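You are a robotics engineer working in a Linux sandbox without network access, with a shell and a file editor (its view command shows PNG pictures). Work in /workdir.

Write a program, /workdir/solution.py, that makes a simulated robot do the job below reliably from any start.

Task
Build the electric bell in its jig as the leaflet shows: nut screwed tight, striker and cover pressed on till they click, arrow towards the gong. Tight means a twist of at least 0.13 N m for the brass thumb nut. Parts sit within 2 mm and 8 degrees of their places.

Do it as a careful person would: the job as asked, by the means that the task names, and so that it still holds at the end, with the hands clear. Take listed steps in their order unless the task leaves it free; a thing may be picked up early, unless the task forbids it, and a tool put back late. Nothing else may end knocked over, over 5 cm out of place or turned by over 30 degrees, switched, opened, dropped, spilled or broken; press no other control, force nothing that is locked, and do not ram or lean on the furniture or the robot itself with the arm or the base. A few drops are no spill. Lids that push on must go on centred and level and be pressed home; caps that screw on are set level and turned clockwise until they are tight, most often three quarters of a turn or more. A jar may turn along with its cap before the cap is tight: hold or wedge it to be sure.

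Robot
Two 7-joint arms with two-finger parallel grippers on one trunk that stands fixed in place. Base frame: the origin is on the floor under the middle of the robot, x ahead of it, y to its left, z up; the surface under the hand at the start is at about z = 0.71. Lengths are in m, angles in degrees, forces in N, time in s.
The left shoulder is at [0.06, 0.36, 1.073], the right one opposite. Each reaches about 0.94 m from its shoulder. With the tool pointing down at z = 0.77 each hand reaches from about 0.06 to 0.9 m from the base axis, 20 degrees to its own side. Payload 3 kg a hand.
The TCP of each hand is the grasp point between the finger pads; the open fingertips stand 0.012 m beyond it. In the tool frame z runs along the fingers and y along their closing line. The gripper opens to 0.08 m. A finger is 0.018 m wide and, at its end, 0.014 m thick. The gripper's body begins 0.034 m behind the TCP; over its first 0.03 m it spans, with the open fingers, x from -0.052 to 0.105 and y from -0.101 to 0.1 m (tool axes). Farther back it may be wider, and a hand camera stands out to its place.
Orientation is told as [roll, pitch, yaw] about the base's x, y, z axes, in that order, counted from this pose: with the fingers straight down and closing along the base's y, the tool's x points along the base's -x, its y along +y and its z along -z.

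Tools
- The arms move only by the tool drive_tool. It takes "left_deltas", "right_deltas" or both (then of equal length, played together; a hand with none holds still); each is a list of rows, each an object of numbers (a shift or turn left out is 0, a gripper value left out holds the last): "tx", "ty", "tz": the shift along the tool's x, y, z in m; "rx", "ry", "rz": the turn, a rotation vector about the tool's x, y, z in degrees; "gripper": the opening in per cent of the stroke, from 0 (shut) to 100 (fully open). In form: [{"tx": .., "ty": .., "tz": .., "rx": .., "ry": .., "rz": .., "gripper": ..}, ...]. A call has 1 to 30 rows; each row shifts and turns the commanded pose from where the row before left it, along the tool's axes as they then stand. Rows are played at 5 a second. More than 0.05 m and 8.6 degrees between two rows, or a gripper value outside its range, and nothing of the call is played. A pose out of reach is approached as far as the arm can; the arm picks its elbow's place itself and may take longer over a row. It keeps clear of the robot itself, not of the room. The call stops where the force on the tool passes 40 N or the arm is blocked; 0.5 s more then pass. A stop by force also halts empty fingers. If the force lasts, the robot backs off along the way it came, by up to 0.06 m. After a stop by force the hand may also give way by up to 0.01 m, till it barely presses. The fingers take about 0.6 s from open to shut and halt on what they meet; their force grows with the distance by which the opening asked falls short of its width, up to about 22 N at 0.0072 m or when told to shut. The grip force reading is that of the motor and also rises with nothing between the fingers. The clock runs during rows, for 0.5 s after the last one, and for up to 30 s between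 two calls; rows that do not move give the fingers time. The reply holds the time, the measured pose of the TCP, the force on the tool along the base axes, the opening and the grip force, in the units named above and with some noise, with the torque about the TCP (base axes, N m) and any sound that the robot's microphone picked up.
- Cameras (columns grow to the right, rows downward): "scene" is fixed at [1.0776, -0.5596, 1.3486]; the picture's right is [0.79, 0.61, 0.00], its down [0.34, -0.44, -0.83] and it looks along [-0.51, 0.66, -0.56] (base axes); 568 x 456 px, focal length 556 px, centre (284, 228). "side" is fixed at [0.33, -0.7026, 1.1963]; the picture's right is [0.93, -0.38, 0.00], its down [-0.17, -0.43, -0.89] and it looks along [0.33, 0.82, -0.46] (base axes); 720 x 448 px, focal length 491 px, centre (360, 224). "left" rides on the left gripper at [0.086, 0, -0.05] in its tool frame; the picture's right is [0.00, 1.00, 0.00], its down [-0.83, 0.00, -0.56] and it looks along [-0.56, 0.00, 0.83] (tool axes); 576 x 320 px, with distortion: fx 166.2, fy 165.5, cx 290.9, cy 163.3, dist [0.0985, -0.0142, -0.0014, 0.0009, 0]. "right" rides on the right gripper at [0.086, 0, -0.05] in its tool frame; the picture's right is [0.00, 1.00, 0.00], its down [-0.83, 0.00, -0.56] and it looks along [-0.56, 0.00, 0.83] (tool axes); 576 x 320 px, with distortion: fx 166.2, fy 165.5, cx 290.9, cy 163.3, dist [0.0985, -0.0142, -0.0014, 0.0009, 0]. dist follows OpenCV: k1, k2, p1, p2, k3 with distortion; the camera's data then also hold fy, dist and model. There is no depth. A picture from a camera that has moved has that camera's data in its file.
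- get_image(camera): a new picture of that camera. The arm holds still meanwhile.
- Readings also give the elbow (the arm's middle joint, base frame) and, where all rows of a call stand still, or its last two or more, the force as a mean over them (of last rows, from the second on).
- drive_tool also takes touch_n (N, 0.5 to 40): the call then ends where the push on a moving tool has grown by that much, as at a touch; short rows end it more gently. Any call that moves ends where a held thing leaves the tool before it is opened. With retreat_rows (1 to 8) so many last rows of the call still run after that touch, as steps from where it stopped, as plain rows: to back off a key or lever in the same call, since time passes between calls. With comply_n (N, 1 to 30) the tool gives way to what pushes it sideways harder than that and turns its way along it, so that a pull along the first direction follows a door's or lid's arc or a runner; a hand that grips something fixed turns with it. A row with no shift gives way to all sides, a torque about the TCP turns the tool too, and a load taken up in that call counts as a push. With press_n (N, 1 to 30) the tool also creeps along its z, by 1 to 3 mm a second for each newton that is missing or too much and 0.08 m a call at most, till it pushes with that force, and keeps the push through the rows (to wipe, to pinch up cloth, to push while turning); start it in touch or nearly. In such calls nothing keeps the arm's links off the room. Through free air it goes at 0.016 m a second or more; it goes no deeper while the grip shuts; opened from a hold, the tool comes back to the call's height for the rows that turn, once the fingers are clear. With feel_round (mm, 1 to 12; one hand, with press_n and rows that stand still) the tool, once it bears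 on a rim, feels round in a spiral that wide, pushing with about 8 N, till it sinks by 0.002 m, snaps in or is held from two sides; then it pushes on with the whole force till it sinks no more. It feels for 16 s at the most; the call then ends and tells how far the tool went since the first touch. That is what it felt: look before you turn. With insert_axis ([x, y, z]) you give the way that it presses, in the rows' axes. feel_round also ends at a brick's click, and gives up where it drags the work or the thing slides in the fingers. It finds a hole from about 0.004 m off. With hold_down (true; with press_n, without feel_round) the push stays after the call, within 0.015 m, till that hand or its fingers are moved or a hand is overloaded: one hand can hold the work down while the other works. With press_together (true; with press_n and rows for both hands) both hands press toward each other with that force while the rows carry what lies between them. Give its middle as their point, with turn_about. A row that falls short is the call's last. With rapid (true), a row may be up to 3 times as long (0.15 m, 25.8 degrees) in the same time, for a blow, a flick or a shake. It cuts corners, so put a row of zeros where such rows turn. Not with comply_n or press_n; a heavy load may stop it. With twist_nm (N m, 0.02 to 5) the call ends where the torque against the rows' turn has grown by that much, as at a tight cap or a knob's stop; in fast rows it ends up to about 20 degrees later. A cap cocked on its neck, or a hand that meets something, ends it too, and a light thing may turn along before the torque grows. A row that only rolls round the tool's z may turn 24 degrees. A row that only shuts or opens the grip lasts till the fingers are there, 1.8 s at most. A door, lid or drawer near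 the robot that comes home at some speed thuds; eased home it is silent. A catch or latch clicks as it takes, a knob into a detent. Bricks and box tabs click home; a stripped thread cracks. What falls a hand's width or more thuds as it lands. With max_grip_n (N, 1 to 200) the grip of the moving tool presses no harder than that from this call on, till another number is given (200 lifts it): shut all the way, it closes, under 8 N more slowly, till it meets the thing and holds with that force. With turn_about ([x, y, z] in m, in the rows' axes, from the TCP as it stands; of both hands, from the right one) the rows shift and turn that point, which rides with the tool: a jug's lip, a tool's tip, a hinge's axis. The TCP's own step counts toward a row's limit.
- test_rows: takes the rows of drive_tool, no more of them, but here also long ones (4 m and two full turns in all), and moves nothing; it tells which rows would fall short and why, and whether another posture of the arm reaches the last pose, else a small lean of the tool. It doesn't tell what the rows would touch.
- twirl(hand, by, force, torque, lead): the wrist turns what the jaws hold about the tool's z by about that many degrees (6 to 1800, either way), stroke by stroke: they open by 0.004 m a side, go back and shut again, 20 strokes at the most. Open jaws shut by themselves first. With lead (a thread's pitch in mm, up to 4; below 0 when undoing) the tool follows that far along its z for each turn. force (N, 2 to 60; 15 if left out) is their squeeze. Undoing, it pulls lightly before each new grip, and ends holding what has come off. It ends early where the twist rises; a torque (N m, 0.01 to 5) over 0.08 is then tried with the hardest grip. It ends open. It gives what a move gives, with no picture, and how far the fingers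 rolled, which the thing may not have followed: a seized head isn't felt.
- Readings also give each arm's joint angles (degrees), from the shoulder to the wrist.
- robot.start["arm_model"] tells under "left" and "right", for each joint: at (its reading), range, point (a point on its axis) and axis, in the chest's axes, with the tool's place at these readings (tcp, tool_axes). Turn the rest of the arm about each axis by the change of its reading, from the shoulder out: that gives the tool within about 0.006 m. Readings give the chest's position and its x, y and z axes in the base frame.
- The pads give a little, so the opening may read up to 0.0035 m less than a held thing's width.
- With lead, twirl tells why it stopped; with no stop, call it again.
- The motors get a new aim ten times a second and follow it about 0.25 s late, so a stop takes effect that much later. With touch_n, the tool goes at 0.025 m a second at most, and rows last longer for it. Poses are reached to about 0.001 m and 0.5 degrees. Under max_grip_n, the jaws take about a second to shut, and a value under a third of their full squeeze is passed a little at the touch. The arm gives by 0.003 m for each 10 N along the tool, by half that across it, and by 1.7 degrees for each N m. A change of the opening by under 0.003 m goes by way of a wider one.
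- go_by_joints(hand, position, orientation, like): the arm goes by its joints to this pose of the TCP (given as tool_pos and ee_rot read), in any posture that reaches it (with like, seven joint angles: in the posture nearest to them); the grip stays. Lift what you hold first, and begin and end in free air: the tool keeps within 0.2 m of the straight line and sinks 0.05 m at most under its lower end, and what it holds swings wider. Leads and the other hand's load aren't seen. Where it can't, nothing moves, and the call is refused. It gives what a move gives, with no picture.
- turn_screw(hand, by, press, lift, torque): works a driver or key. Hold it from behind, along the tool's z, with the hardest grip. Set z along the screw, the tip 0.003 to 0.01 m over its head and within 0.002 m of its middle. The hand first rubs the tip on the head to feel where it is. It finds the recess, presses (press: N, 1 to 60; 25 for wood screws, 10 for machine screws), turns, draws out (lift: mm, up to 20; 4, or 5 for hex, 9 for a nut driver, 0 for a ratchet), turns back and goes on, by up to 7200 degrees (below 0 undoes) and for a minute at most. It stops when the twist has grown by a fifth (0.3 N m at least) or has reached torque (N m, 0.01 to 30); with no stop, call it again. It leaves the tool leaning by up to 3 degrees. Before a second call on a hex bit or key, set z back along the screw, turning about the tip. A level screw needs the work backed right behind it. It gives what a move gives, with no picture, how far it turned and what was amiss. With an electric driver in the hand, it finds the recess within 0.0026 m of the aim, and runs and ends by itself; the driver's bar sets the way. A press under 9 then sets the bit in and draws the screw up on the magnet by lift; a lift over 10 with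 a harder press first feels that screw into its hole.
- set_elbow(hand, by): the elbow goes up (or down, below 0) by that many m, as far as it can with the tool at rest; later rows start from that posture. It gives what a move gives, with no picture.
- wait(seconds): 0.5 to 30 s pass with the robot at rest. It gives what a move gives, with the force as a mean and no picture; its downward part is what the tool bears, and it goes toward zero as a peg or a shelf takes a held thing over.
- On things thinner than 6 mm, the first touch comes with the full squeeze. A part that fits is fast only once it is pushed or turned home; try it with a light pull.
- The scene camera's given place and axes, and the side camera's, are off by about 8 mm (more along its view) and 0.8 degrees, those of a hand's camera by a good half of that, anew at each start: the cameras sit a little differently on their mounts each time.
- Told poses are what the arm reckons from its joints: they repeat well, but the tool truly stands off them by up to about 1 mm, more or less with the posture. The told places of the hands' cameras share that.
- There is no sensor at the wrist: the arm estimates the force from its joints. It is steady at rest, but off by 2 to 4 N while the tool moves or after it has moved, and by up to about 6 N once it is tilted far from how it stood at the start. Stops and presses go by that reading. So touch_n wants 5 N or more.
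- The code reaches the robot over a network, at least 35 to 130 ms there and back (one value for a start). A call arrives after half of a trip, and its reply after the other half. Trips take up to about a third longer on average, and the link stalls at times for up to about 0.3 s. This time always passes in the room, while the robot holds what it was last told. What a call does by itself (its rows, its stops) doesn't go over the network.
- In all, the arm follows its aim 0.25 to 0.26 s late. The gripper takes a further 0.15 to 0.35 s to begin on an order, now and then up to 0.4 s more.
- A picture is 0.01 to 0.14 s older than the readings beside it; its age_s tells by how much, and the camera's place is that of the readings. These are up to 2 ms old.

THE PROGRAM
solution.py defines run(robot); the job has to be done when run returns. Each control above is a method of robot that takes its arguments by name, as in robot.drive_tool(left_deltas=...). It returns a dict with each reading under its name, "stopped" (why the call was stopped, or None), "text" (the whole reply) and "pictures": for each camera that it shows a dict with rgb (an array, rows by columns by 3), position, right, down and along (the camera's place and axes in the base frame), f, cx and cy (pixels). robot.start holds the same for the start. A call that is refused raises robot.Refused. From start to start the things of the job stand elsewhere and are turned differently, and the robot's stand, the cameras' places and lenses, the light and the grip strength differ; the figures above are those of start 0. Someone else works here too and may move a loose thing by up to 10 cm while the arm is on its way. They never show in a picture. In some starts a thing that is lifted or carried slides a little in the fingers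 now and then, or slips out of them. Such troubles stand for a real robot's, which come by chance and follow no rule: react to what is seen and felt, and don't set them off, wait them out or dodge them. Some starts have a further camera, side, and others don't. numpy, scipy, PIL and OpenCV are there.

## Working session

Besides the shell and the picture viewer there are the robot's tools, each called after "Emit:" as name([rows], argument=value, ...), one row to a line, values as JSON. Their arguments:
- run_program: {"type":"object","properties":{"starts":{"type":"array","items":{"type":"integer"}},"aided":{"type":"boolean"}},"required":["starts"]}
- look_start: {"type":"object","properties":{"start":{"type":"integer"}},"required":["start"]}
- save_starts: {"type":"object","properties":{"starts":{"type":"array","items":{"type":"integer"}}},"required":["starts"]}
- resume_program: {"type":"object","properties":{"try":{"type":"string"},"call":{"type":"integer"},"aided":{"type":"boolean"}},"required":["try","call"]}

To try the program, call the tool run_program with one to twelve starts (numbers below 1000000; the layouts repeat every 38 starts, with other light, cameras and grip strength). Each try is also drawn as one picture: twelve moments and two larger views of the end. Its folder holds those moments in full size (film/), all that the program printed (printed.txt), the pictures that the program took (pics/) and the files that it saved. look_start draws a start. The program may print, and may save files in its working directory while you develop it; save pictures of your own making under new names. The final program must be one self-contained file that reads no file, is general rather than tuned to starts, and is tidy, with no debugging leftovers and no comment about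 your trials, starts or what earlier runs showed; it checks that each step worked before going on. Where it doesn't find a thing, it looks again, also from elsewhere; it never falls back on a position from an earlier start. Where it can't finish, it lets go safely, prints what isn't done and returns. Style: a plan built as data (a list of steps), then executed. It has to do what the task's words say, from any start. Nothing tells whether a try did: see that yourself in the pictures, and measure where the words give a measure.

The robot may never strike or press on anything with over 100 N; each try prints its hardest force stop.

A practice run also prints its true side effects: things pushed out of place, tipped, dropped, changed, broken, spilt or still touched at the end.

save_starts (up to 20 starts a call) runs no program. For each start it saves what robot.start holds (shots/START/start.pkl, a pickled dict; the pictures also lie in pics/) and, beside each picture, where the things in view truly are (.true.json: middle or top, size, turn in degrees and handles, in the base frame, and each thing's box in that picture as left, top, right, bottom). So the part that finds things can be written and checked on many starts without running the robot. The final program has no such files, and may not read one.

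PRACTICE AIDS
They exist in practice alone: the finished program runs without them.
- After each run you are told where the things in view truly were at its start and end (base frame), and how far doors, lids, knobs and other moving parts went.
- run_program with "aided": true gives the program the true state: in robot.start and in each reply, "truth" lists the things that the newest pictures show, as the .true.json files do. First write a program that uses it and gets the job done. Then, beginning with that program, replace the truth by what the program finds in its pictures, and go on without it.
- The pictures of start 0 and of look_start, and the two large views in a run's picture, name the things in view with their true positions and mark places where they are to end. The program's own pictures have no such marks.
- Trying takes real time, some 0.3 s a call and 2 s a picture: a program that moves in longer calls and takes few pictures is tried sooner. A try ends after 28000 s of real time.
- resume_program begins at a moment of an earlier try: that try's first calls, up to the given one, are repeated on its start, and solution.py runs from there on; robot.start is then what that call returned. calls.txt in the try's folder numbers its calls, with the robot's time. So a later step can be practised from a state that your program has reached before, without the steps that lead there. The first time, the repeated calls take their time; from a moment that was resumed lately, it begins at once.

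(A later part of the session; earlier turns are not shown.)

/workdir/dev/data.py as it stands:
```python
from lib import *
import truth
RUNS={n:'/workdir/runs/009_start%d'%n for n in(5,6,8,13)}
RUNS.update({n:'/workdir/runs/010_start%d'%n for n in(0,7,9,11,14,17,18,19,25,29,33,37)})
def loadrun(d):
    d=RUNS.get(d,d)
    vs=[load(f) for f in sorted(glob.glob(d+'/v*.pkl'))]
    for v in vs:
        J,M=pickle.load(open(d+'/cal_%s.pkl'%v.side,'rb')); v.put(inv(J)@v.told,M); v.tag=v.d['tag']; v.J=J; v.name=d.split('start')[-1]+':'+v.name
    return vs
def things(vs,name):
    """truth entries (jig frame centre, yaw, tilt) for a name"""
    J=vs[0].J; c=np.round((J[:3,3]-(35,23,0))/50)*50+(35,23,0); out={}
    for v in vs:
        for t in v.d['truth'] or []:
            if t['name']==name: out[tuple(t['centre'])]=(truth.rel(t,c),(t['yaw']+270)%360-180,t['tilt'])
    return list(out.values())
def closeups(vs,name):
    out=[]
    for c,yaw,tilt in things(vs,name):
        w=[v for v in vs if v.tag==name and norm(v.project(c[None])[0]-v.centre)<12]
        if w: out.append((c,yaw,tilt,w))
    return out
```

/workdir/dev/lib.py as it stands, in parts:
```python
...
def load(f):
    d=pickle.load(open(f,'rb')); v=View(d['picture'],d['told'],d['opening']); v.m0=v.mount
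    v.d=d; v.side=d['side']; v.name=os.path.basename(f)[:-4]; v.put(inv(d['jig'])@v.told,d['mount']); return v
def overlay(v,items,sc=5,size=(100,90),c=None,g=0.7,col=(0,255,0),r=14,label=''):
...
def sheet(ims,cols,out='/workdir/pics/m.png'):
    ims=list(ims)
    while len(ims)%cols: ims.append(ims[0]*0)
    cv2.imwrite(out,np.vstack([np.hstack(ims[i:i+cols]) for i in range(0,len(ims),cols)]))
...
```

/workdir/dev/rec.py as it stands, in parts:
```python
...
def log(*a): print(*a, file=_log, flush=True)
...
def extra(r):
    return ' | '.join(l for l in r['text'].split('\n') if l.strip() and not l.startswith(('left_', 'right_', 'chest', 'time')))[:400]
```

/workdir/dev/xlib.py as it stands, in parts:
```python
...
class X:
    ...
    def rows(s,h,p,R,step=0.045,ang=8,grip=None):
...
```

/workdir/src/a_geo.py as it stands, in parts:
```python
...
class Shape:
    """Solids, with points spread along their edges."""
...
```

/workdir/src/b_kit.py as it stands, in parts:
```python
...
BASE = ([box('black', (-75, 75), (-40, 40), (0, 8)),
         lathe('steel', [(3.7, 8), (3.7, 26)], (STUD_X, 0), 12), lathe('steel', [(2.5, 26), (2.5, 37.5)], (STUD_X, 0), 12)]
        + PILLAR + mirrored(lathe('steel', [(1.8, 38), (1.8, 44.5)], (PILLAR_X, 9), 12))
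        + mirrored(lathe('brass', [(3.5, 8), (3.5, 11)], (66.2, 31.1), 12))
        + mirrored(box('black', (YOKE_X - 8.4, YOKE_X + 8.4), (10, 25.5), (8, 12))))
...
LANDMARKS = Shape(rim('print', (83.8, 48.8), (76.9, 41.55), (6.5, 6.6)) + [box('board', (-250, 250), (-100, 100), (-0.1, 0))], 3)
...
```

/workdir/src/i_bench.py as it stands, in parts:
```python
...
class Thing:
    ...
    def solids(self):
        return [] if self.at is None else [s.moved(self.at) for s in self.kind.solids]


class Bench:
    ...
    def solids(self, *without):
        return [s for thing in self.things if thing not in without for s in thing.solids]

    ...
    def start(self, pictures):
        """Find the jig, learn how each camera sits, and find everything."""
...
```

```bash
cd /workdir && cat dev/x5.py dev/rec.py dev/lg.sh dev/build.sh dev/t24.py; ls runs/011_start29
```

```text
from collections import namedtuple
Step = namedtuple('Step', 'part seat rise short lean facings')
PLAN = [Step('yoke', (YOKE_X, 0, 8), 4, 0, 20, (180, 0)),
        Step('coil', (YOKE_X, 15, 15.8), 21.2, 11.5, 10, (180, 0)),
        Step('coil', (YOKE_X, -15, 15.8), 21.2, 11.5, 10, (180, 0)),
        Step('spacer', (STUD_X, 0, 8), 29.5, 0, 10, (180, 0, 90)),
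        Step('gong', (STUD_X, 0, 10.5), 12, 0, 10, (180, 0)),
        Step('nut', (STUD_X, 0, 27.5), 10, 0, 0, (90, 180, 0)),
        Step('striker', (PILLAR_X, 0, 38), 6.5, 0, 20, (180, 0, 90, 270)),
        Step('cover', (COVER_X, 0, 8), 42, 0, 20, (180, 0, 90, 270))]
JIG = Shape(LANDMARKS.solids[:4] + BASE[1:6], 1.5)
def one(b, step):
    thing = [t for t in b.things if t.kind.name == step.part and not t.built][0]; kind = thing.kind
    log('STEP', step.part, thing.middle, angle(thing.at[:3, 2], EZ))
    plan = building_grip(step, kind, thing.at, [(h, 0.3 * (h is not b.active)) for h in b.hands], b.clutter(thing))
    if plan is None: print('no grip', step.part); return False
    hand = plan[1]
    views = b.inspect(thing, hand); b.find([thing], views, thing.middle)
    if thing.at is None: print('lost', step.part); return False
    cost, hand, grip, seat = building_grip(step, kind, thing.at, [(hand, 0)], b.clutter(thing))
    log(' grip', hand.side, cost, grip['turn'], grip['lean'], grip['aside'], grip['gap'], grip['pose'][:3, 3], 'at', thing.middle, angle(thing.at[:3, 2], EZ), thing.quality)
    tool = thing.at @ grip['pose']
    hand.travel(tool @ pose((0, 0, -APPROACH)), b.clutter())
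    views.append(hand.look())
    at, share = refine(kind, thing.at, views, (1.5, 1.5), (1, 1, .2, .2, .2, 3))
    log(' last look', carry(at, kind.middle), share)
    tool = at @ grip['pose']
    hand.drive(between(hand.goal, tool @ pose((0, 0, -APPROACH + 20)), 10, 4), grip['width'] + grip['gap'])
    hand.drive(between(hand.goal, tool, 3, 4), touch_n=7)
    hand.trim(tool)
    hand.grip(0)
    held = inv(hand.tool) @ at
    thing.at = None
    hand.drive(between(hand.goal, shifted(hand.goal, (0, 0, 30)), 8, 4))
    hand.load = carry(held, kind.feet)
    clutter = b.clutter()
    hover = shifted(seat, (0, 0, step.rise + 22 + 10 * (step.part == 'yoke'))) @ inv(held)
    hand.travel(hover, clutter)
    for up in (4,):
        hand.move(shifted(seat, (0, 0, step.rise + up)) @ inv(held), 8)
        v = hand.look()
        mine = [s.moved(v.tool @ held) for s in kind.solids]
        D, q = refine(JIG, np.eye(4), [v], (3, 2, 1.5, 1.5), (1, 1, 1, .2, .2, .3), mine + b.solids())
        P, q2 = refine(kind, v.tool @ held, [v], (3, 2, 1.5, 1.5), (.5, .5, .5, .5, 2, .5), PILLAR)
        log(' hover jig', carry(D, step.seat) - step.seat, rotvec(D), q, 'part', carry(P, kind.middle) - carry(v.tool @ held, kind.middle), rotvec(P @ inv(v.tool @ held)), q2)
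        pickle.dump((v.n, v.tool @ held, P, D, step.part), open('h%03d.pkl' % v.n, 'wb'))
        held = inv(v.tool) @ P
    goal = D @ seat @ inv(held)
    hand.move(shifted(goal, (0, 0, step.rise + 2)), 4); hand.trim(shifted(goal, (0, 0, step.rise + 2)))
    off = hand.goal[:3, 3] - hand.tool[:3, 3]
    end = shifted(goal, (off[0], off[1], step.short - 1.5 * (step.short == 0)))
    stop = hand.drive(between(hand.goal, end, 1.2, 4), touch_n=8)
    left = hand.tool[2, 3] - goal[2, 3]
    log(' inserted, left', left, stop)
    if step.part == 'nut':
        hand.look()
        for k in range(4):
            r = hand.call('twirl', by=720, force=20, torque=0.2, lead=1)
            log(r['text'])
            hand.look()
            if 'twist' in extra(r) or r['stopped']: break
    elif left > step.short + 1.5:
        hand.look()
        hand.drive([hand.goal] * 3, press_n=12, feel_round=3)
        log(' felt, left', hand.tool[2, 3] - goal[2, 3], (hand.tool - goal)[:2, 3])
        if hand.tool[2, 3] - goal[2, 3] > step.short + 1.5:
            hand.drive(between(hand.goal, shifted(hand.goal, (0, 0, step.short - (hand.tool[2, 3] - goal[2, 3]) - 4 * (step.short == 0))), 1, 4), touch_n=15)
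            log(' again, left', hand.tool[2, 3] - goal[2, 3])
    hand.grip(grip['width'] + 7); hand.load = None
    hand.drive(between(hand.goal, hand.goal @ pose((0, 0, -35)), 8, 4))
    thing.at = seat
    if step.part in ('striker', 'cover'):
        hand.grip(0)
        top = pose(step.seat) @ pose((0, 0, {'striker': 11.6, 'cover': 47}[step.part] + TIP)) @ spin(180) @ DOWN
        hand.move(shifted(top, (0, 0, 10)), 8)
        hand.drive(between(hand.goal, shifted(top, (0, 0, -3)), 1, 4), touch_n=6)
        for f in (10, 15, 20, 25, 30):
            hand.drive([hand.goal] * 6, press_n=f)
            log(' press', f, hand.tool[2, 3] - top[2, 3])
        hand.move(shifted(top, (0, 0, 40)), 8)
    views = b.inspect(thing, hand)
    at, share = refine(kind, seat, views, (4, 3, 2, 1.5, 1.5), (2, 2, 3, 3, 3, 5), PILLAR + b.solids(thing))
    log(' check', at[:3, 3], rotvec(at @ inv(seat)), share)
    pickle.dump(([v.n for v in views], at, step.part), open('c%03d.pkl' % views[0].n, 'wb'))
    thing.built = True
    return True
def run(robot):
    robot = Spy(robot); b = Bench(robot); robot.hands = {h.side: h for h in b.hands}
    b.start(robot.start['pictures'])
    pickle.dump({h.side: (h.jig, h.mount) for h in b.hands}, open('cal.pkl', 'wb'))
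    for t in b.things: log(t.kind.name, None if t.at is None else (t.middle, round(angle(t.at[:3, 2], EZ))), t.quality)
    for step in PLAN:
        one(b, step)
    print(round(time.time() - _t0), resource.getrusage(0).ru_maxrss // 1024)
import pickle, time, resource
np.set_printoptions(precision=2, suppress=True, linewidth=200)
_count = [0]; _calls = [0]; _t0 = time.time(); _log = open('log.txt', 'w')
def log(*a): print(*a, file=_log, flush=True)
def _saved(self):
    self.reading = self.robot.wait(seconds=0.5)
    r = self.robot.get_image(camera=self.side)
    picture = r['pictures'][self.side]
    view = View(picture, tool_pose(self.reading, self.side), self.opening)
    view.put(self.tool, self.mount)
    view.truth = r.get('truth'); view.n = _count[0]
    pickle.dump(dict(picture=picture, told=view.told, opening=view.opening, side=self.side, jig=self.jig, mount=self.mount, truth=r.get('truth'), tag=getattr(self, 'tag', '')), open('v%03d.pkl' % _count[0], 'wb'))
    log('  view', _count[0], self.side, self.tool[:3, 3])
    _count[0] += 1
    return view
Hand.look = _saved
class Spy:
    """logs every call"""
    def __init__(s, robot): s.r = robot; s.start = robot.start; s.Refused = robot.Refused; s.hands = {}
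    def __getattr__(s, name):
        def call(**k):
            r = getattr(s.r, name)(**k); _calls[0] += 1
            if name == 'get_image' or name == 'wait' and k['seconds'] == 0.5: return r
            side = k.get('hand') or ('left' if 'left_deltas' in k else 'right'); h = s.hands.get(side)
            rows = k.get(side + '_deltas', [])
            opts = {a: b for a, b in k.items() if 'deltas' not in a and a != 'hand'}
            if h is not None:
                T = inv(h.jig) @ tool_pose(r, side)
                log('   #%d t%.0f %s %s n%d g%s %s -> %s F%s w%.1f gf%.0f %s' % (_calls[0], r['time'], side[0], name[:5], len(rows), ('%.0f' % (0.8 * rows[0]['gripper']) if rows and 'gripper' in rows[0] else '-'), opts or '', T[:3, 3], np.round(r[side + '_wrist_force'], 0), 1000 * r[side + '_gripper_width'], r[side + '_grip_force'], extra(r)))
            return r
        return call
def extra(r):
    return ' | '.join(l for l in r['text'].split('\n') if l.strip() and not l.startswith(('left_', 'right_', 'chest', 'time')))[:400]
#!/bin/bash
# lg.sh run from-pattern [to-pattern]
sed -n "/$2/,/${3:-ZZZZ}/p" /workdir/runs/$1/log.txt | grep -v '^  view\| g80  ->\|^left_\|^right_\|^time\|^chest\|joints allow.*XX' | sed -E 's/(left|right) joints allow a turn about the tool.s z of: \[[^]]*\]( \| )?//; s/the force on the tool changed by as much as was asked.*/TOUCH/; s/ +/ /g' | cut -c1-${W:-330}
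#!/bin/bash
# build.sh [extra files...] : concatenate src into solution.py
cd /workdir; python3 - "$@" <<'P'
import sys,glob
fs=sorted(glob.glob('src/[a-z]_*.py'))+sys.argv[1:]
open('solution.py','w').write('\n\n'.join(open(f).read().rstrip('\n')+'\n' for f in fs))
P
from data import *
exec(open('x5.py').read().split('JIG =')[0])
class R: pass
def setup(n):
    r=R(); r.start=pickle.load(open('/workdir/shots/%d/start.pkl'%n,'rb'))
    b=Bench(r); L,res=pickle.load(open('/tmp/det%d.pkl'%n,'rb')); b.leaflet=[s.moved(L) for s in LEAFLET]; b.unseen=[]
    for h in b.hands: h.jig,h.mount=pickle.load(open(RUNS[n]+'/cal_%s.pkl'%h.side,'rb'))
    for t,(nm,T,_) in zip(b.things,res): t.at=max(T@t.kind.twins,key=lambda a:round(a[2,2],3))
    return b
if __name__=='__main__':
  for n in map(int,sys.argv[1:]):
    b=setup(n)
    for st in PLAN:
        t=[t for t in b.things if t.kind.name==st.part and not t.built][0]; cl=b.clutter(t)
        if building_grip(st,t.kind,t.at,[(h,0) for h in b.hands],cl) is None and t.at[2,2]>.5:
            g=grips_on(t.kind,t.at,cl); g2=g[(np.abs(g['lean'])<=st.lean)&(g['pinch']==0)&(g['turn']%180==0)]; s=shortlist(t.kind,t.at,g2,cl); sa=shortlist(t.kind,t.at,g,cl)
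            ok=lambda s:[int(np.isfinite(reach_cost(h,t.at@s['pose'],cl)).sum()) if len(s) else 0 for h in b.hands]
            print(n,st.part,t.middle.round(),'yaw %d tilt %d'%(np.degrees(np.arctan2(t.at[1,0],t.at[0,0])),angle(t.at[:3,2],EZ)),len(g),len(g2),len(s),ok(s),'any',len(sa),ok(sa))
        t.at=pose(st.seat); t.built=True
c014.pkl
c020.pkl
c026.pkl
c032.pkl
c043.pkl
c049.pkl
c055.pkl
cal.pkl
calls.txt
film
film.png
h013.pkl
h019.pkl
h025.pkl
h031.pkl
h037.pkl
h048.pkl
h054.pkl
log.txt
pics
printed.txt
solution.py
v000.pkl
v001.pkl
v002.pkl
v003.pkl
v004.pkl
v005.pkl
v006.pkl
v007.pkl
v008.pkl
v009.pkl
v010.pkl
v011.pkl
v012.pkl
v013.pkl
v014.pkl
v015.pkl
v016.pkl
v017.pkl
v018.pkl
v019.pkl
v020.pkl
v021.pkl
v022.pkl
v023.pkl
v024.pkl
v025.pkl
v026.pkl
v027.pkl
v028.pkl
v029.pkl
v030.pkl
v031.pkl
v032.pkl
v033.pkl
v034.pkl
v035.pkl
v036.pkl
v037.pkl
v038.pkl
v039.pkl
v040.pkl
v041.pkl
v042.pkl
v043.pkl
v044.pkl
v045.pkl
v046.pkl
v047.pkl
v048.pkl
v049.pkl
v050.pkl
v051.pkl
v052.pkl
v053.pkl
v054.pkl
v055.pkl
v056.pkl
```

```bash
cd /workdir && for r in 011_start1 011_start2 011_start29; do echo == $r; W=420 dev/lg.sh $r 'STEP nut' 'STEP striker'; done; cat dev/lib.py; head -c 1500 runs/011_start29/calls.txt
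```

```text
== 011_start1
STEP nut [-41.13 -85.11 7.41] 0.007367864255764559
 grip right 1.8969050578595552 45 0 0.0 14.0 [-0. -0. 13.65] at [-40.95 -84.21 7.07] 0.0013108517601538461 1.6031150870209676
 #201 t360 r drive n3 g- -> [-40.85 -84.89 58.6 ] F[-3. -1. 1.] w80.1 gf0 
 last look [-40.91 -84.35 7.16] 0.4198385202302945
 #204 t363 r drive n2 g34 -> [-41.03 -84.78 38.6 ] F[-2. -1. 0.] w33.9 gf0 
 #205 t366 r drive n9 g- {'touch_n': 7} -> [-41.21 -84.66 13.5 ] F[-1. -1. -0.] w33.9 gf0 
 #206 t367 r drive n1 g- -> [-41.01 -84.86 13.4 ] F[-1. -1. -1.] w33.9 gf0 
 #207 t367 r drive n1 g- -> [-40.31 -84.06 14.5 ] F[-3. -2. -2.] w33.9 gf0 
 #208 t368 r drive n1 g- -> [-40.91 -84.66 14.1 ] F[-2. -1. -1.] w33.9 gf0 
 #209 t370 r drive n1 g0 -> [-40.91 -84.66 14.1 ] F[-1. 1. -2.] w18.9 gf30 
 #210 t371 r drive n4 g- -> [-40.94 -84.18 43.9 ] F[-0. -1. -2.] w18.9 gf29 
 #211 t375 r drive n16 g- -> [35.98 -0.63 72.52] F[-2. -1. -2.] w18.9 gf29 
 #212 t376 r drive n3 g- -> [35.39 -0.02 54.92] F[-2. -0. -1.] w18.9 gf29 
 hover jig [0.21 0.18 0.37] [0.01 0.18 0.08] 0.7391384740795999 part [-0.21 0.9 0.12] [-0.32 0.31 0.01] 0.43590152935004167
 #215 t379 r drive n1 g- -> [36.39 -0.92 52.72] F[-1. -1. -1.] w18.9 gf29 
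 #216 t380 r drive n1 g- -> [36.39 -0.92 53.62] F[-1. -1. -1.] w18.9 gf30 
 #217 t380 r drive n1 g- -> [36.39 -0.92 53.52] F[-2. -1. -0.] w18.9 gf29 
 #218 t381 r drive n1 g- -> [35.49 -0.11 53.62] F[-2. -1. -1.] w18.9 gf29 
 #219 t384 r drive n12 g- {'touch_n': 8} -> [35.7 -0.61 47.42] F[-1. -1. -1.] w18.9 gf29 stopped in row 9 (right hand): TOUCH
 inserted, left 5.865618945472704 stopped in row 9 (right hand): TOUCH
 #222 t436 r twirl n0 g- {'by': 720, 'force': 20, 'torque': 0.2, 'lead': 1} -> [36.7 -0.01 45.02] F[-1. 0. -1.] w30.9 gf0 fingers rolled: 720.0 | strokes: 6
fingers rolled: 720.0
strokes: 6
 #225 t489 r twirl n0 g- {'by': 720, 'force': 20, 'torque': 0.2, 'lead': 1} -> [36.2 -0.51 43.12] F[-1. -2. -0.] w30.9 gf0 fingers rolled: 720.0 | strokes: 6
fingers rolled: 720.0
strokes: 6
 #228 t541 r twirl n0 g- {'by': 720, 'force': 20, 'torque': 0.2, 'lead': 1} -> [36.1 -0.41 42.22] F[-1. -2. -2.] w30.9 gf0 fingers rolled: 720.0 | strokes: 6
fingers rolled: 720.0
strokes: 6
 #231 t602 r twirl n0 g- {'by': 720, 'force': 20, 'torque': 0.2, 'lead': 1} -> [36.1 -0.61 43.52] F[-2. -1. -1.] w30.6 gf0 fingers rolled: 720.0 | strokes: 6
fingers rolled: 720.0
strokes: 6
 #234 t605 r drive n1 g27 -> [36.1 -0.61 43.52] F[-2. -0. -1.] w27.6 gf0 
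 #235 t606 r drive n5 g- -> [34.47 -0.13 78.92] F[-1. 0. -3.] w27.6 gf0 
 check [36.36 -0.68 28.28] [-1.91 -0.4 0.41] 0.4964195867318072
STEP striker [ 58.83 165.7 -8.2 ] 8.393453594752028
== 011_start2
STEP nut [184.74 -70.27 7.23] 0.010152296394576198
 grip right 1.9009264969020505 195 0 0.0 14.0 [ 0. 0. 13.65] at [184.37 -70.45 7.96] 5.139571348806103 1.9750028844568819
 #172 t315 r drive n6 g- -> [179.33 -72.16 57.75] F[-2. -1. 1.] w79.8 gf0 
 last look [184.22 -70.41 8.14] 0.5820316230657628
 #175 t318 r drive n2 g34 -> [181.35 -71.7 38.36] F[-1. -2. -0.] w33.8 gf0 
 #176 t321 r drive n9 g- {'touch_n': 7} -> [182.89 -70.62 13.66] F[ 0. -1. -0.] w33.8 gf0 stopped in row 9 (right hand): TOUCH
 #177 t322 r drive n1 g- -> [184.28 -70.23 14.76] F[-2. 0. -0.] w33.8 gf0 
 #178 t323 r drive n1 g- -> [183.68 -71.23 14.66] F[-2. 0. -1.] w33.8 gf0 
 #179 t323 r drive n1 g- -> [183.38 -70.63 14.76] F[-2. -1. -0.] w33.8 gf0 
 #180 t325 r drive n1 g0 -> [183.48 -70.53 14.76] F[-1. -1. 0.] w18.9 gf43 
 #181 t326 r drive n4 g- -> [183.64 -70.42 45.36] F[-0. -2. -1.] w18.9 gf43 
 #182 t331 r drive n21 g- -> [37.28 0.14 73.48] F[-0. -2. -1.] w18.9 gf43 
 #183 t332 r drive n3 g- -> [36.4 0.39 55.58] F[-1. -1. -0.] w18.9 gf43 
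 hover jig [0.5 0.07 0.54] [0.18 0.12 0.07] 0.6894945733216349 part [ 0.21 0.38 -0.62] [ 0.16 -0.56 -0. ] 0.43114355192334125
 #186 t334 r drive n1 g- -> [36.9 0.19 55.08] F[-1. -0. 0.] w18.9 gf43 
 #187 t335 r drive n1 g- -> [36.5 -0.6 53.78] F[-1. -1. -1.] w18.9 gf44 
 #188 t336 r drive n1 g- -> [36.6 -0.5 53.88] F[-2. -1. -2.] w18.9 gf42 
 #189 t337 r drive n1 g- -> [36.7 -0.41 54.68] F[-3. -1. -3.] w18.9 gf43 
 #190 t339 r drive n12 g- {'touch_n': 8} -> [36.61 -0.09 48.58] F[-2. -1. 1.] w18.9 gf43 stopped in row 10 (right hand): TOUCH
 inserted, left 6.386808006882831 stopped in row 10 (right hand): TOUCH
 #193 t392 r twirl n0 g- {'by': 720, 'force': 20, 'torque': 0.2, 'lead': 1} -> [36.91 -0.38 46.98] F[-1. -1. -2.] w31.1 gf0 fingers rolled: 720.0 | strokes: 6
fingers rolled: 720.0
strokes: 6
 #196 t445 r twirl n0 g- {'by': 720, 'force': 20, 'torque': 0.2, 'lead': 1} -> [37.22 -0.87 43.78] F[-1. -0. -1.] w31.1 gf0 fingers rolled: 720.0 | strokes: 6
fingers rolled: 720.0
strokes: 6
 #199 t498 r twirl n0 g- {'by': 720, 'force': 20, 'torque': 0.2, 'lead': 1} -> [37.42 -0.77 42.88] F[-2. -1. -1.] w30.1 gf0 fingers rolled: 720.0 | strokes: 6
fingers rolled: 720.0
strokes: 6
 #202 t523 r twirl n0 g- {'by': 720, 'force': 20, 'torque': 0.2, 'lead': 1} -> [36.52 -0.57 43.18] F[-3. -1. -1.] w31.1 gf0 fingers rolled: 62.0 | strokes: 3 | stopped: the twist at the wrist rose to the torque asked for
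fingers rolled: 62.0
strokes: 3
stopped: the twist at the wrist rose to the torque asked for
 #205 t525 r drive n1 g27 -> [36.52 -0.57 43.08] F[-3. -1. -2.] w26.9 gf0 
 #206 t527 r drive n5 g- -> [38.27 -0.67 77.68] F[-3. -2. -2.] w26.9 gf0 
 check [36.19 -0.91 28.5 ] [-2.09 -1.25 -1.57] 0.5655425326337552
STEP striker [-156.32 116.21 0.87] 15.696630735647105
== 011_start29
STEP nut [241.23 -82.12 7.09] 0.008573687762790504
 grip right 2.467937414732087 75 0 0.0 14.0 [-0. -0. 13.65] at [241.46 -81.98 6.9 ] 0.00249121348083634 1.8857457341806962
 #165 t301 r drive n24 g- -> [241.75 -82.28 57.81] F[ 0. -0. -1.] w80.0 gf0 
 last look [241.55 -82.03 6.93] 0.38845244990988415
 #168 t304 r drive n2 g34 -> [241.66 -82.85 38.11] F[ 0. 0. -1.] w33.9 gf0 
 #169 t306 r drive n9 g- {'touch_n': 7} -> [241.87 -82.32 13.01] F[ 0. -1. -0.] w33.9 gf0 
 #170 t307 r drive n1 g- -> [241.87 -82.22 13.21] F[-1. -0. -1.] w33.9 gf0 
 #171 t308 r drive n1 g- -> [241.07 -81.52 14.21] F[ 0. -0. -1.] w33.9 gf0 
 #172 t308 r drive n1 g- -> [241.67 -82.32 14.41] F[ 0. -0. -0.] w33.9 gf0 
 #173 t310 r drive n1 g0 -> [241.67 -82.42 13.41] F[ 0. 0. -1.] w19.1 gf38 
 #174 t311 r drive n4 g- -> [241.36 -82.66 43.01] F[ 1. -0. -4.] w19.1 gf39 
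 #175 t315 r drive n15 g- -> [35.91 -0.12 71.51] F[-0. 1. -2.] w19.1 gf38 
 #176 t316 r drive n3 g- -> [36.02 -0.09 54.31] F[-1. -0. -1.] w19.1 gf38 
 hover jig [ 0.34 -0. 0.33] [-0.01 0.17 0.09] 0.7529476564216272 part [0.19 0.93 0.42] [-0.34 -0.32 0. ] 0.4669939905126386
 #179 t318 r drive n1 g- -> [37.02 -0.79 52.01] F[-0. -1. -1.] w19.1 gf38 
 #180 t318 r drive n1 g- -> [36.92 -0.89 51.81] F[-0. -0. -1.] w19.1 gf38 
 #181 t319 r drive n1 g- -> [36.02 -1.89 52.81] F[ 0. 0. -2.] w19.1 gf38 
 #182 t320 r drive n1 g- -> [36.12 -0.19 52.41] F[ 0. 0. -3.] w19.1 gf38 
 #183 t322 r drive n13 g- {'touch_n': 8} -> [36.03 0.22 46.51] F[ 1. -0. -1.] w19.1 gf38 stopped in row 10 (right hand): TOUCH
 inserted, left 5.761303529863646 stopped in row 10 (right hand): TOUCH
 #186 t373 r twirl n0 g- {'by': 720, 'force': 20, 'torque': 0.2, 'lead': 1} -> [36.73 -0.28 45.51] F[ 1. -0. -1.] w31.3 gf0 fingers rolled: 720.0 | strokes: 6
fingers rolled: 720.0
strokes: 6
 #189 t424 r twirl n0 g- {'by': 720, 'force': 20, 'torque': 0.2, 'lead': 1} -> [36.83 -0.68 45.41] F[ 1. -0. -2.] w31.0 gf0 fingers rolled: 720.0 | strokes: 6
fingers rolled: 720.0
strokes: 6
 #192 t475 r twirl n0 g- {'by': 720, 'force': 20, 'torque': 0.2, 'lead': 1} -> [36.83 -0.38 44.71] F[ 1. -0. -1.] w31.0 gf0 fingers rolled: 720.0 | strokes: 6
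fingers rolled: 720.0
strokes: 6
 #195 t536 r twirl n0 g- {'by': 720, 'force': 20, 'torque': 0.2, 'lead': 1} -> [34.73 -1.08 44.81] F[ 0. -0. -1.] w30.4 gf0 fingers rolled: 710.0 | strokes: 8
fingers rolled: 710.0
strokes: 8
 #198 t538 r drive n1 g27 -> [34.63 -1.08 44.81] F[ 0. 0. -1.] w27.3 gf0 
 #199 t539 r drive n5 g- -> [36.31 -0.73 80.11] F[-0. 1. -2.] w27.3 gf0 
 check [35.63 -0.63 27.3 ] [-0.87 3.78 0.34] 0.43578729214391776
STEP striker [-43.02 -98.91 1.03] 1.7372933491224416
import sys,glob,pickle,os,time,json
for _f in sorted(glob.glob('/workdir/src/[a-z]_*.py')): exec(compile(open(_f).read(),_f,'exec'),globals())
np.set_printoptions(precision=2,suppress=True,linewidth=170)
def load(f):
    d=pickle.load(open(f,'rb')); v=View(d['picture'],d['told'],d['opening']); v.m0=v.mount
    v.d=d; v.side=d['side']; v.name=os.path.basename(f)[:-4]; v.put(inv(d['jig'])@v.told,d['mount']); return v
def overlay(v,items,sc=5,size=(100,90),c=None,g=0.7,col=(0,255,0),r=14,label=''):
    uvs=[]
    for sh,T in items:
        i,_=sh.edges(carry(inv(T),v.eye)); P=carry(T,sh.points[i]); P=P[carry(v.back,P)[:,2]>10]; uvs.append(v.project(P))
    if c is None: c=(uvs[0].min(0)+uvs[0].max(0))/2
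    elif len(c)==3: c=v.project(np.array([c],float))[0]
    o=np.array(c)-np.array(size)/2
    im=cv2.warpAffine(v.rgb,np.array([[sc,0,-o[0]*sc],[0,sc,-o[1]*sc]],float),(int(size[0]*sc),int(size[1]*sc)),flags=cv2.INTER_CUBIC)
    im=(255*(im/255.)**g).astype(np.uint8)[:,:,::-1].copy()
    for uv in uvs:
        for u in (uv-o)*sc: cv2.circle(im,(int(u[0]*16),int(u[1]*16)),r,col,-1,cv2.LINE_AA,4)
    cv2.putText(im,getattr(v,'name','')+' '+label,(3,14),0,.45,(0,255,255),1)
    return im
def full(v,items,sc=1.5,**k): return overlay(v,items,sc,(576,320),(288,160),r=k.pop('r',8),**k)
def sheet(ims,cols,out='/workdir/pics/m.png'):
    ims=list(ims)
    while len(ims)%cols: ims.append(ims[0]*0)
    cv2.imwrite(out,np.vstack([np.hstack(ims[i:i+cols]) for i in range(0,len(ims),cols)]))
def ortho(v,xs,ys,z,res=0.5):
    X,Y=np.meshgrid(np.arange(*xs,res),np.arange(ys[1],ys[0],-res))
    return sample(v.rgb,v.project(np.stack([X,Y,X*0+z],-1)),cv2.INTER_CUBIC)[:,:,::-1].copy()
1 2.9 s drive_tool
2 6.3 s drive_tool
3 7.4 s wait
4 7.4 s get_image
5 11.0 s drive_tool
6 12.1 s wait
7 12.2 s get_image
8 14.4 s drive_tool
9 15.5 s wait
10 15.5 s get_image
11 17.7 s drive_tool
12 18.8 s wait
13 18.8 s get_image
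14 22.2 s drive_tool
15 23.3 s wait
16 23.3 s get_image
17 28.0 s drive_tool
18 35.0 s drive_tool
19 35.9 s drive_tool
20 37.0 s wait
21 37.0 s get_image
22 40.9 s drive_tool
23 41.9 s wait
24 42.0 s get_image
25 44.7 s drive_tool
26 45.8 s wait
27 45.8 s get_image
28 48.6 s drive_tool
29 49.7 s wait
30 49.7 s get_image
31 53.8 s drive_tool
32 54.9 s wait
33 54.9 s get_image
34 91.1 s drive_tool
35 98.1 s drive_tool
36 99.4 s drive_tool
37 100.5 s wait
38 100.5 s get_image
39 104.7 s drive_tool
40 105.7 s wait
41 105.8 s get_image
42 113.4 s drive_tool
43 114.5 s wait
44 114.5 s get_image
45 115.5 s drive_tool
46 117.9 s drive_tool
47 119.5 s drive_tool
48 120.9 s drive_tool
49 123.6 s drive_tool
50 125.0 s drive_tool
51 126.0 s wait
52 126.1 s get_image
53 126.9 s drive_tool
54 127.6 s drive_tool
55 129.6 s drive_tool
56 131.3 s drive_tool
57 132.9 s drive_tool
58 134.7 s drive_tool
59 135.8 s wait
60 135.8 s get_image
61 140.0 s drive_tool
62 141.1 s wait
63 141.1 s get_image
64 144.6 s drive_tool
65 145.7 s wait
66 145.7 s get_image
67 149.9 s drive_tool
68 151.0 s wait
69 151.0 s get_image
70 154.9 s drive_tool
71 155.9 s wait
72 156.0 s get_image
73 157.5 s drive_tool
74 159.8 s drive_tool
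75 160.6 s drive_tool
76 161.3 s drive_tool
77 162.5 s
```

```bash
cd /workdir/dev && grep -n "view" ../runs/011_start29/log.txt | sed -n 36,48p; cat > t25.py <<'E'
from lib import *
ims=[]
for n in range(37,45):
    v=load('/workdir/runs/011_start29/v%03d.pkl'%n)
    ims.append(overlay(v,[(Shape(BASE[:1]+LANDMARKS.solids[:4]),np.eye(4))],sc=1.6,size=(460,260),c=(288,170),r=6))
sheet(ims,2)
E
python3 t25.py
```

```text
163:  view 35 right [243.03 -87.22  89.6 ]
166:  view 36 right [241.75 -82.38  58.01]
177:  view 37 right [36.12 -0.09 54.21]
185:  view 38 right [36.03  0.12 46.51]
210:  view 39 right [36.73 -0.28 45.51]
235:  view 40 right [36.83 -0.68 45.41]
260:  view 41 right [36.83 -0.38 44.71]
285:  view 42 right [34.63 -1.08 44.81]
289:  view 43 right [ 31.19   0.23 116.01]
291:  view 44 right [ 38.29  -3.98 116.3 ]
295:  view 45 right [ -38.98 -102.06   83.43]
297:  view 46 right [-39.08 -93.46  83.04]
300:  view 47 right [-55.45 -78.12  64.95]
```

View /workdir/pics/m.png

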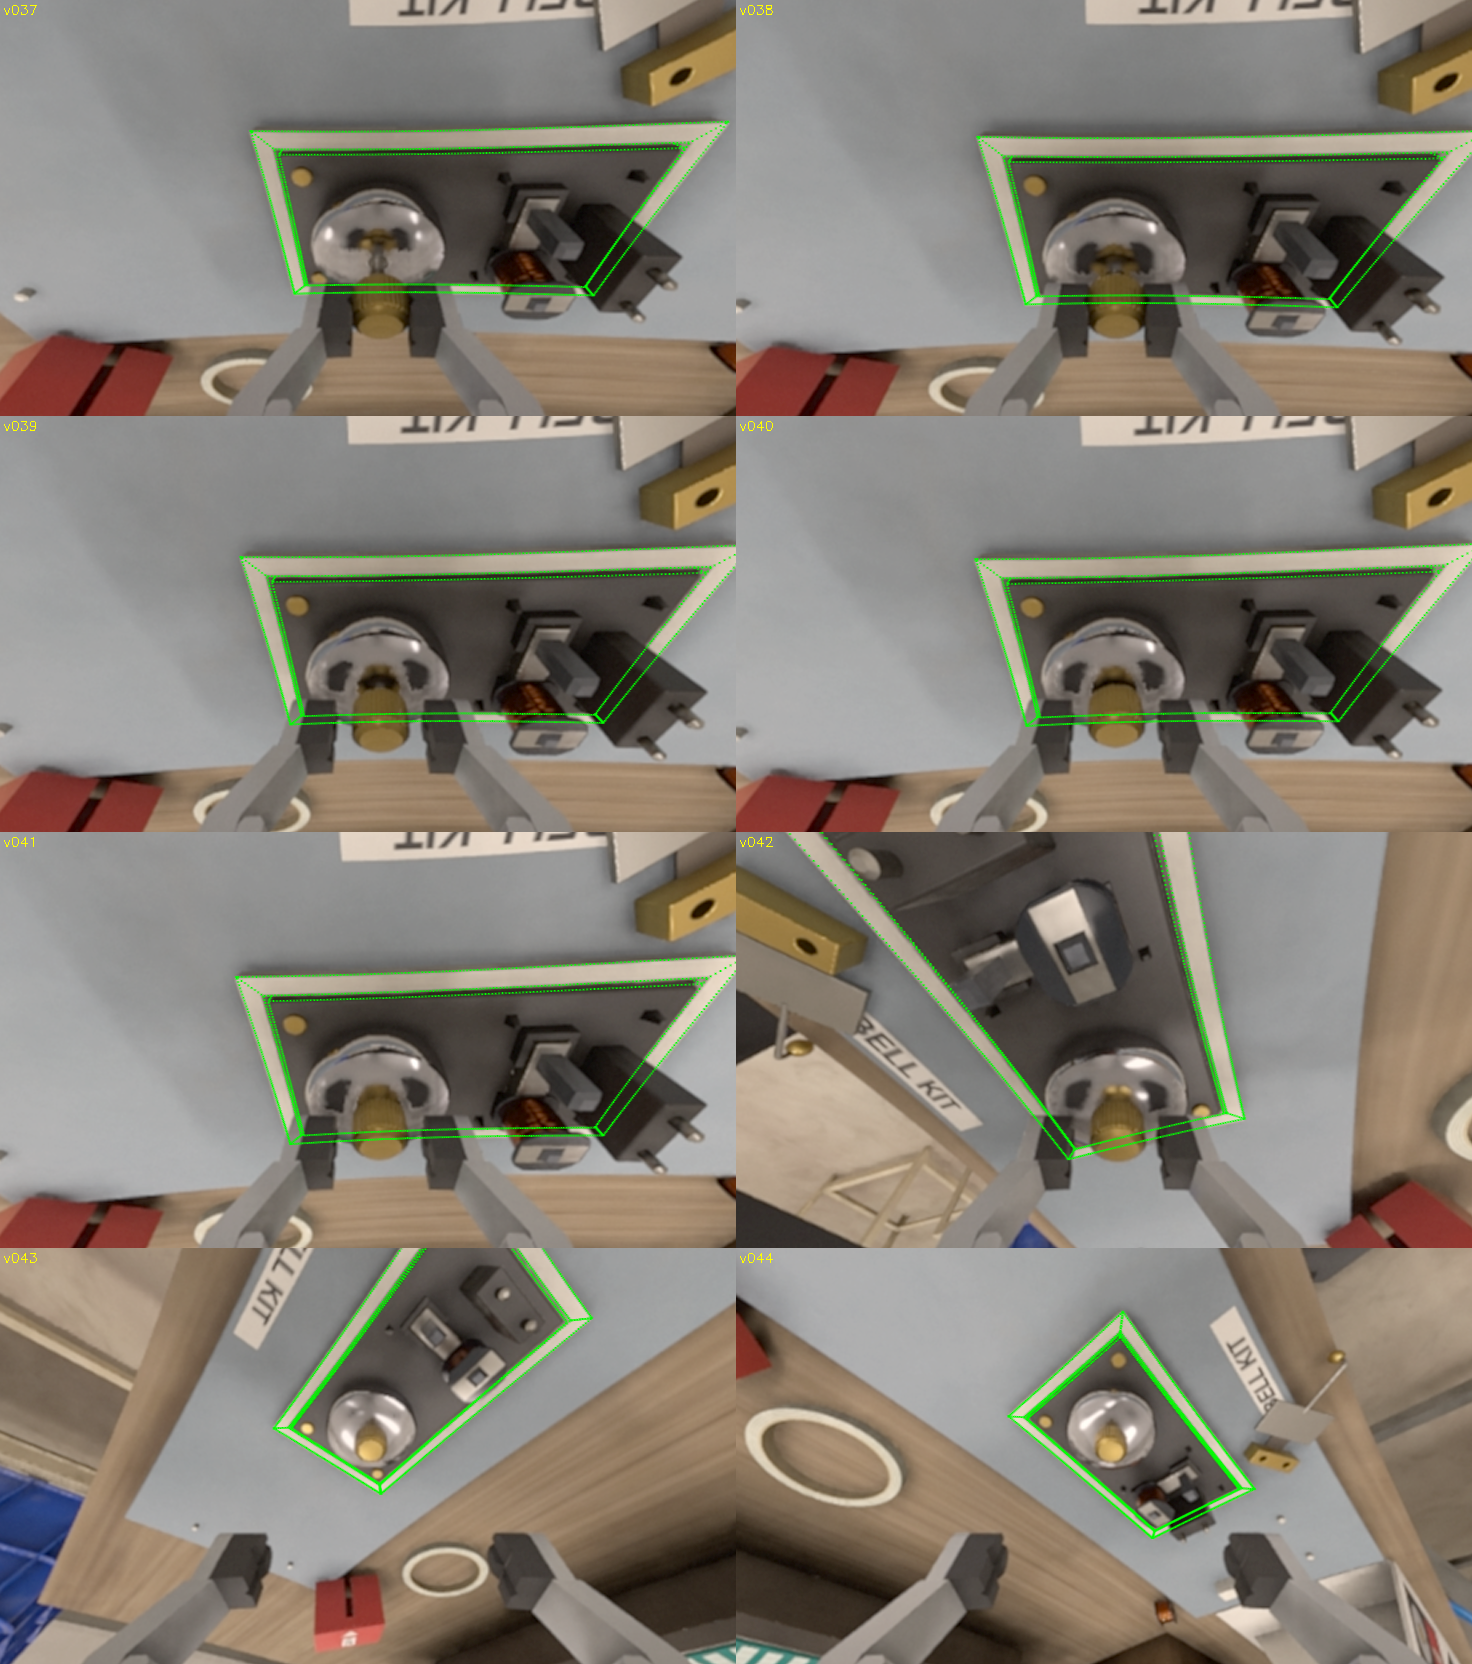

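```bash
cd /workdir && sed -n 186,196p runs/011_start29/calls.txt; sed -n 222,232p runs/011_start1/calls.txt; cat > dev/x6.py <<'E'
def run(robot):
    side = 'right'
    log(robot.start.keys())
    def go(rows, **k):
        r = robot.drive_tool(right_deltas=rows, **k)
        log('t%.0f' % r['time'], rows[0], len(rows), k, np.array(r['right_tool_pos']) * 1000, r['right_ee_rot'], 'F', r['right_wrist_force'], 'T', r['right_ft_torque'], 'w%.1f' % (1000 * r['right_gripper_width']), r['right_grip_force'], r['stopped'], extra(r)[-80:] if 'heard' in r['text'] else '')
        return r
    go([dict(tz=0.003)])
    for stroke in range(3):
        go([dict(rz=-20)] * 6)
        go([dict(gripper=0)])
        for k in range(12):
            go([dict(rz=5, tz=5 / 360000)] * 2)
        go([dict(gripper=36)])
    robot.get_image(camera='right')
E
dev/build.sh dev/rec.py dev/x6.py
```

```text
186 372.6 s twirl
187 373.7 s wait
188 373.8 s get_image
189 423.6 s twirl
190 424.7 s wait
191 424.7 s get_image
192 474.9 s twirl
193 476.0 s wait
194 476.0 s get_image
195 535.5 s twirl
196 536.5 s wait
222 435.7 s twirl
223 436.8 s wait
224 436.9 s get_image
225 488.6 s twirl
226 489.8 s wait
227 489.9 s get_image
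228 540.9 s twirl
229 542.0 s wait
230 542.1 s get_image
231 602.1 s twirl
232 603.2 s wait
```

Emit:
resume_program(try="011_start29", call=192, aided=true)

```text
start 29: the program ran to its end; ended at 523 s after 47 calls; force stops 0; side effects: none; picture: runs/012_start29/film.png
truly, at the start (base frame, m): iron yoke middle [0.666, 0.051, 0.724], turned -69.0 degrees; bell coil middle [0.548, 0.149, 0.734], turned -69.0 degrees; bell coil middle [0.658, 0.141, 0.722], turned 77.0 degrees; white gong spacer middle [0.517, -0.297, 0.734], turned 177.0 degrees; chrome gong middle [0.446, -0.137, 0.733], turned -18.0 degrees; brass thumb nut middle [0.453, -0.318, 0.732], turned 158.0 degrees; bell striker middle [0.436, -0.034, 0.725], turned -148.0 degrees; red bell cover middle [0.664, -0.31, 0.743], turned 124.0 degrees; bell leaflet middle [0.519, 0.41, 0.843], turned -89.0 degrees; black bell base middle [0.535, -0.077, 0.747], turned -90.0 degrees; bell board middle [0.535, -0.077, 0.724], turned -90.0 degrees; tape strip middle [0.808, -0.253, 0.8], turned -85.0 degrees; started masking tape roll middle [0.726, -0.216, 0.714], turned -90.0 degrees; tape strip length middle [0.831, -0.273, 0.8], turned to 0.1 degrees (shut 0.0, open 110.0); wound coil middle [0.898, -0.276, 0.937], turned -90.0 degrees; tape strip length middle [0.843, -0.272, 0.8], turned to 0.0 degrees (shut 0.0, open 110.0)
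truly, at the end (base frame, m): iron yoke middle [0.535, -0.049, 0.747], turned -91.0 degrees; bell coil middle [0.55, -0.049, 0.75], turned -90.0 degrees; bell coil middle [0.658, 0.141, 0.722], turned 77.0 degrees; white gong spacer middle [0.534, -0.113, 0.742], turned 141.0 degrees; chrome gong middle [0.535, -0.113, 0.744], turned 30.0 degrees; brass thumb nut middle [0.535, -0.113, 0.759], turned -125.0 degrees; bell striker middle [0.436, -0.034, 0.725], turned -148.0 degrees; red bell cover middle [0.664, -0.31, 0.742], turned 124.0 degrees; black bell base middle [0.535, -0.077, 0.747], turned -90.0 degrees; bell board middle [0.535, -0.077, 0.724], turned -90.0 degrees; started masking tape roll middle [0.726, -0.216, 0.714], turned -90.0 degrees; tape strip middle [0.808, -0.253, 0.8], turned -85.0 degrees; tape strip length middle [0.831, -0.273, 0.8], turned to 0.1 degrees (shut 0.0, open 110.0); tape strip length middle [0.843, -0.272, 0.8], turned to 0.0 degrees (shut 0.0, open 110.0); tape strip end middle [0.883, -0.157, 0.8], turned to -0.0 degrees (shut 0.0, open 110.0); tape strip end middle [0.883, -0.07, 0.8], turned to -0.0 degrees (shut 0.0, open 110.0)
truly, parts that move: tape strip length turns from 0 (shut) to 110 (open) degrees: 0.1 at the start, 0.1 to 0.1 on the way, 0.1 at the end; tape strip length turns from 0 (shut) to 110 (open) degrees: 0 at the start, 0 to 0 on the way, 0 at the end; tape strip length turns from 0 (shut) to 110 (open) degrees: 0.1 at the start, 0.1 to 0.1 on the way, 0.1 at the end; tape strip end turns from 0 (shut) to 110 (open) degrees: -0 at the start, -0 to -0 on the way, -0 at the end; tape strip end turns from 0 (shut) to 110 (open) degrees: -0 at the start, -0 to -0 on the way, -0 at the end; tape strip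 end turns from 0 (shut) to 110 (open) degrees: -0 at the start, -0 to -0 on the way, -0 at the end; tape strip length turns from 0 (shut) to 110 (open) degrees: 0 at the start, 0 to 0 on the way, 0 at the end; turret clamp lever turns from 0 (shut) to 55 (open) degrees: -0 at the start, -0 to -0 on the way, -0 at the end
```

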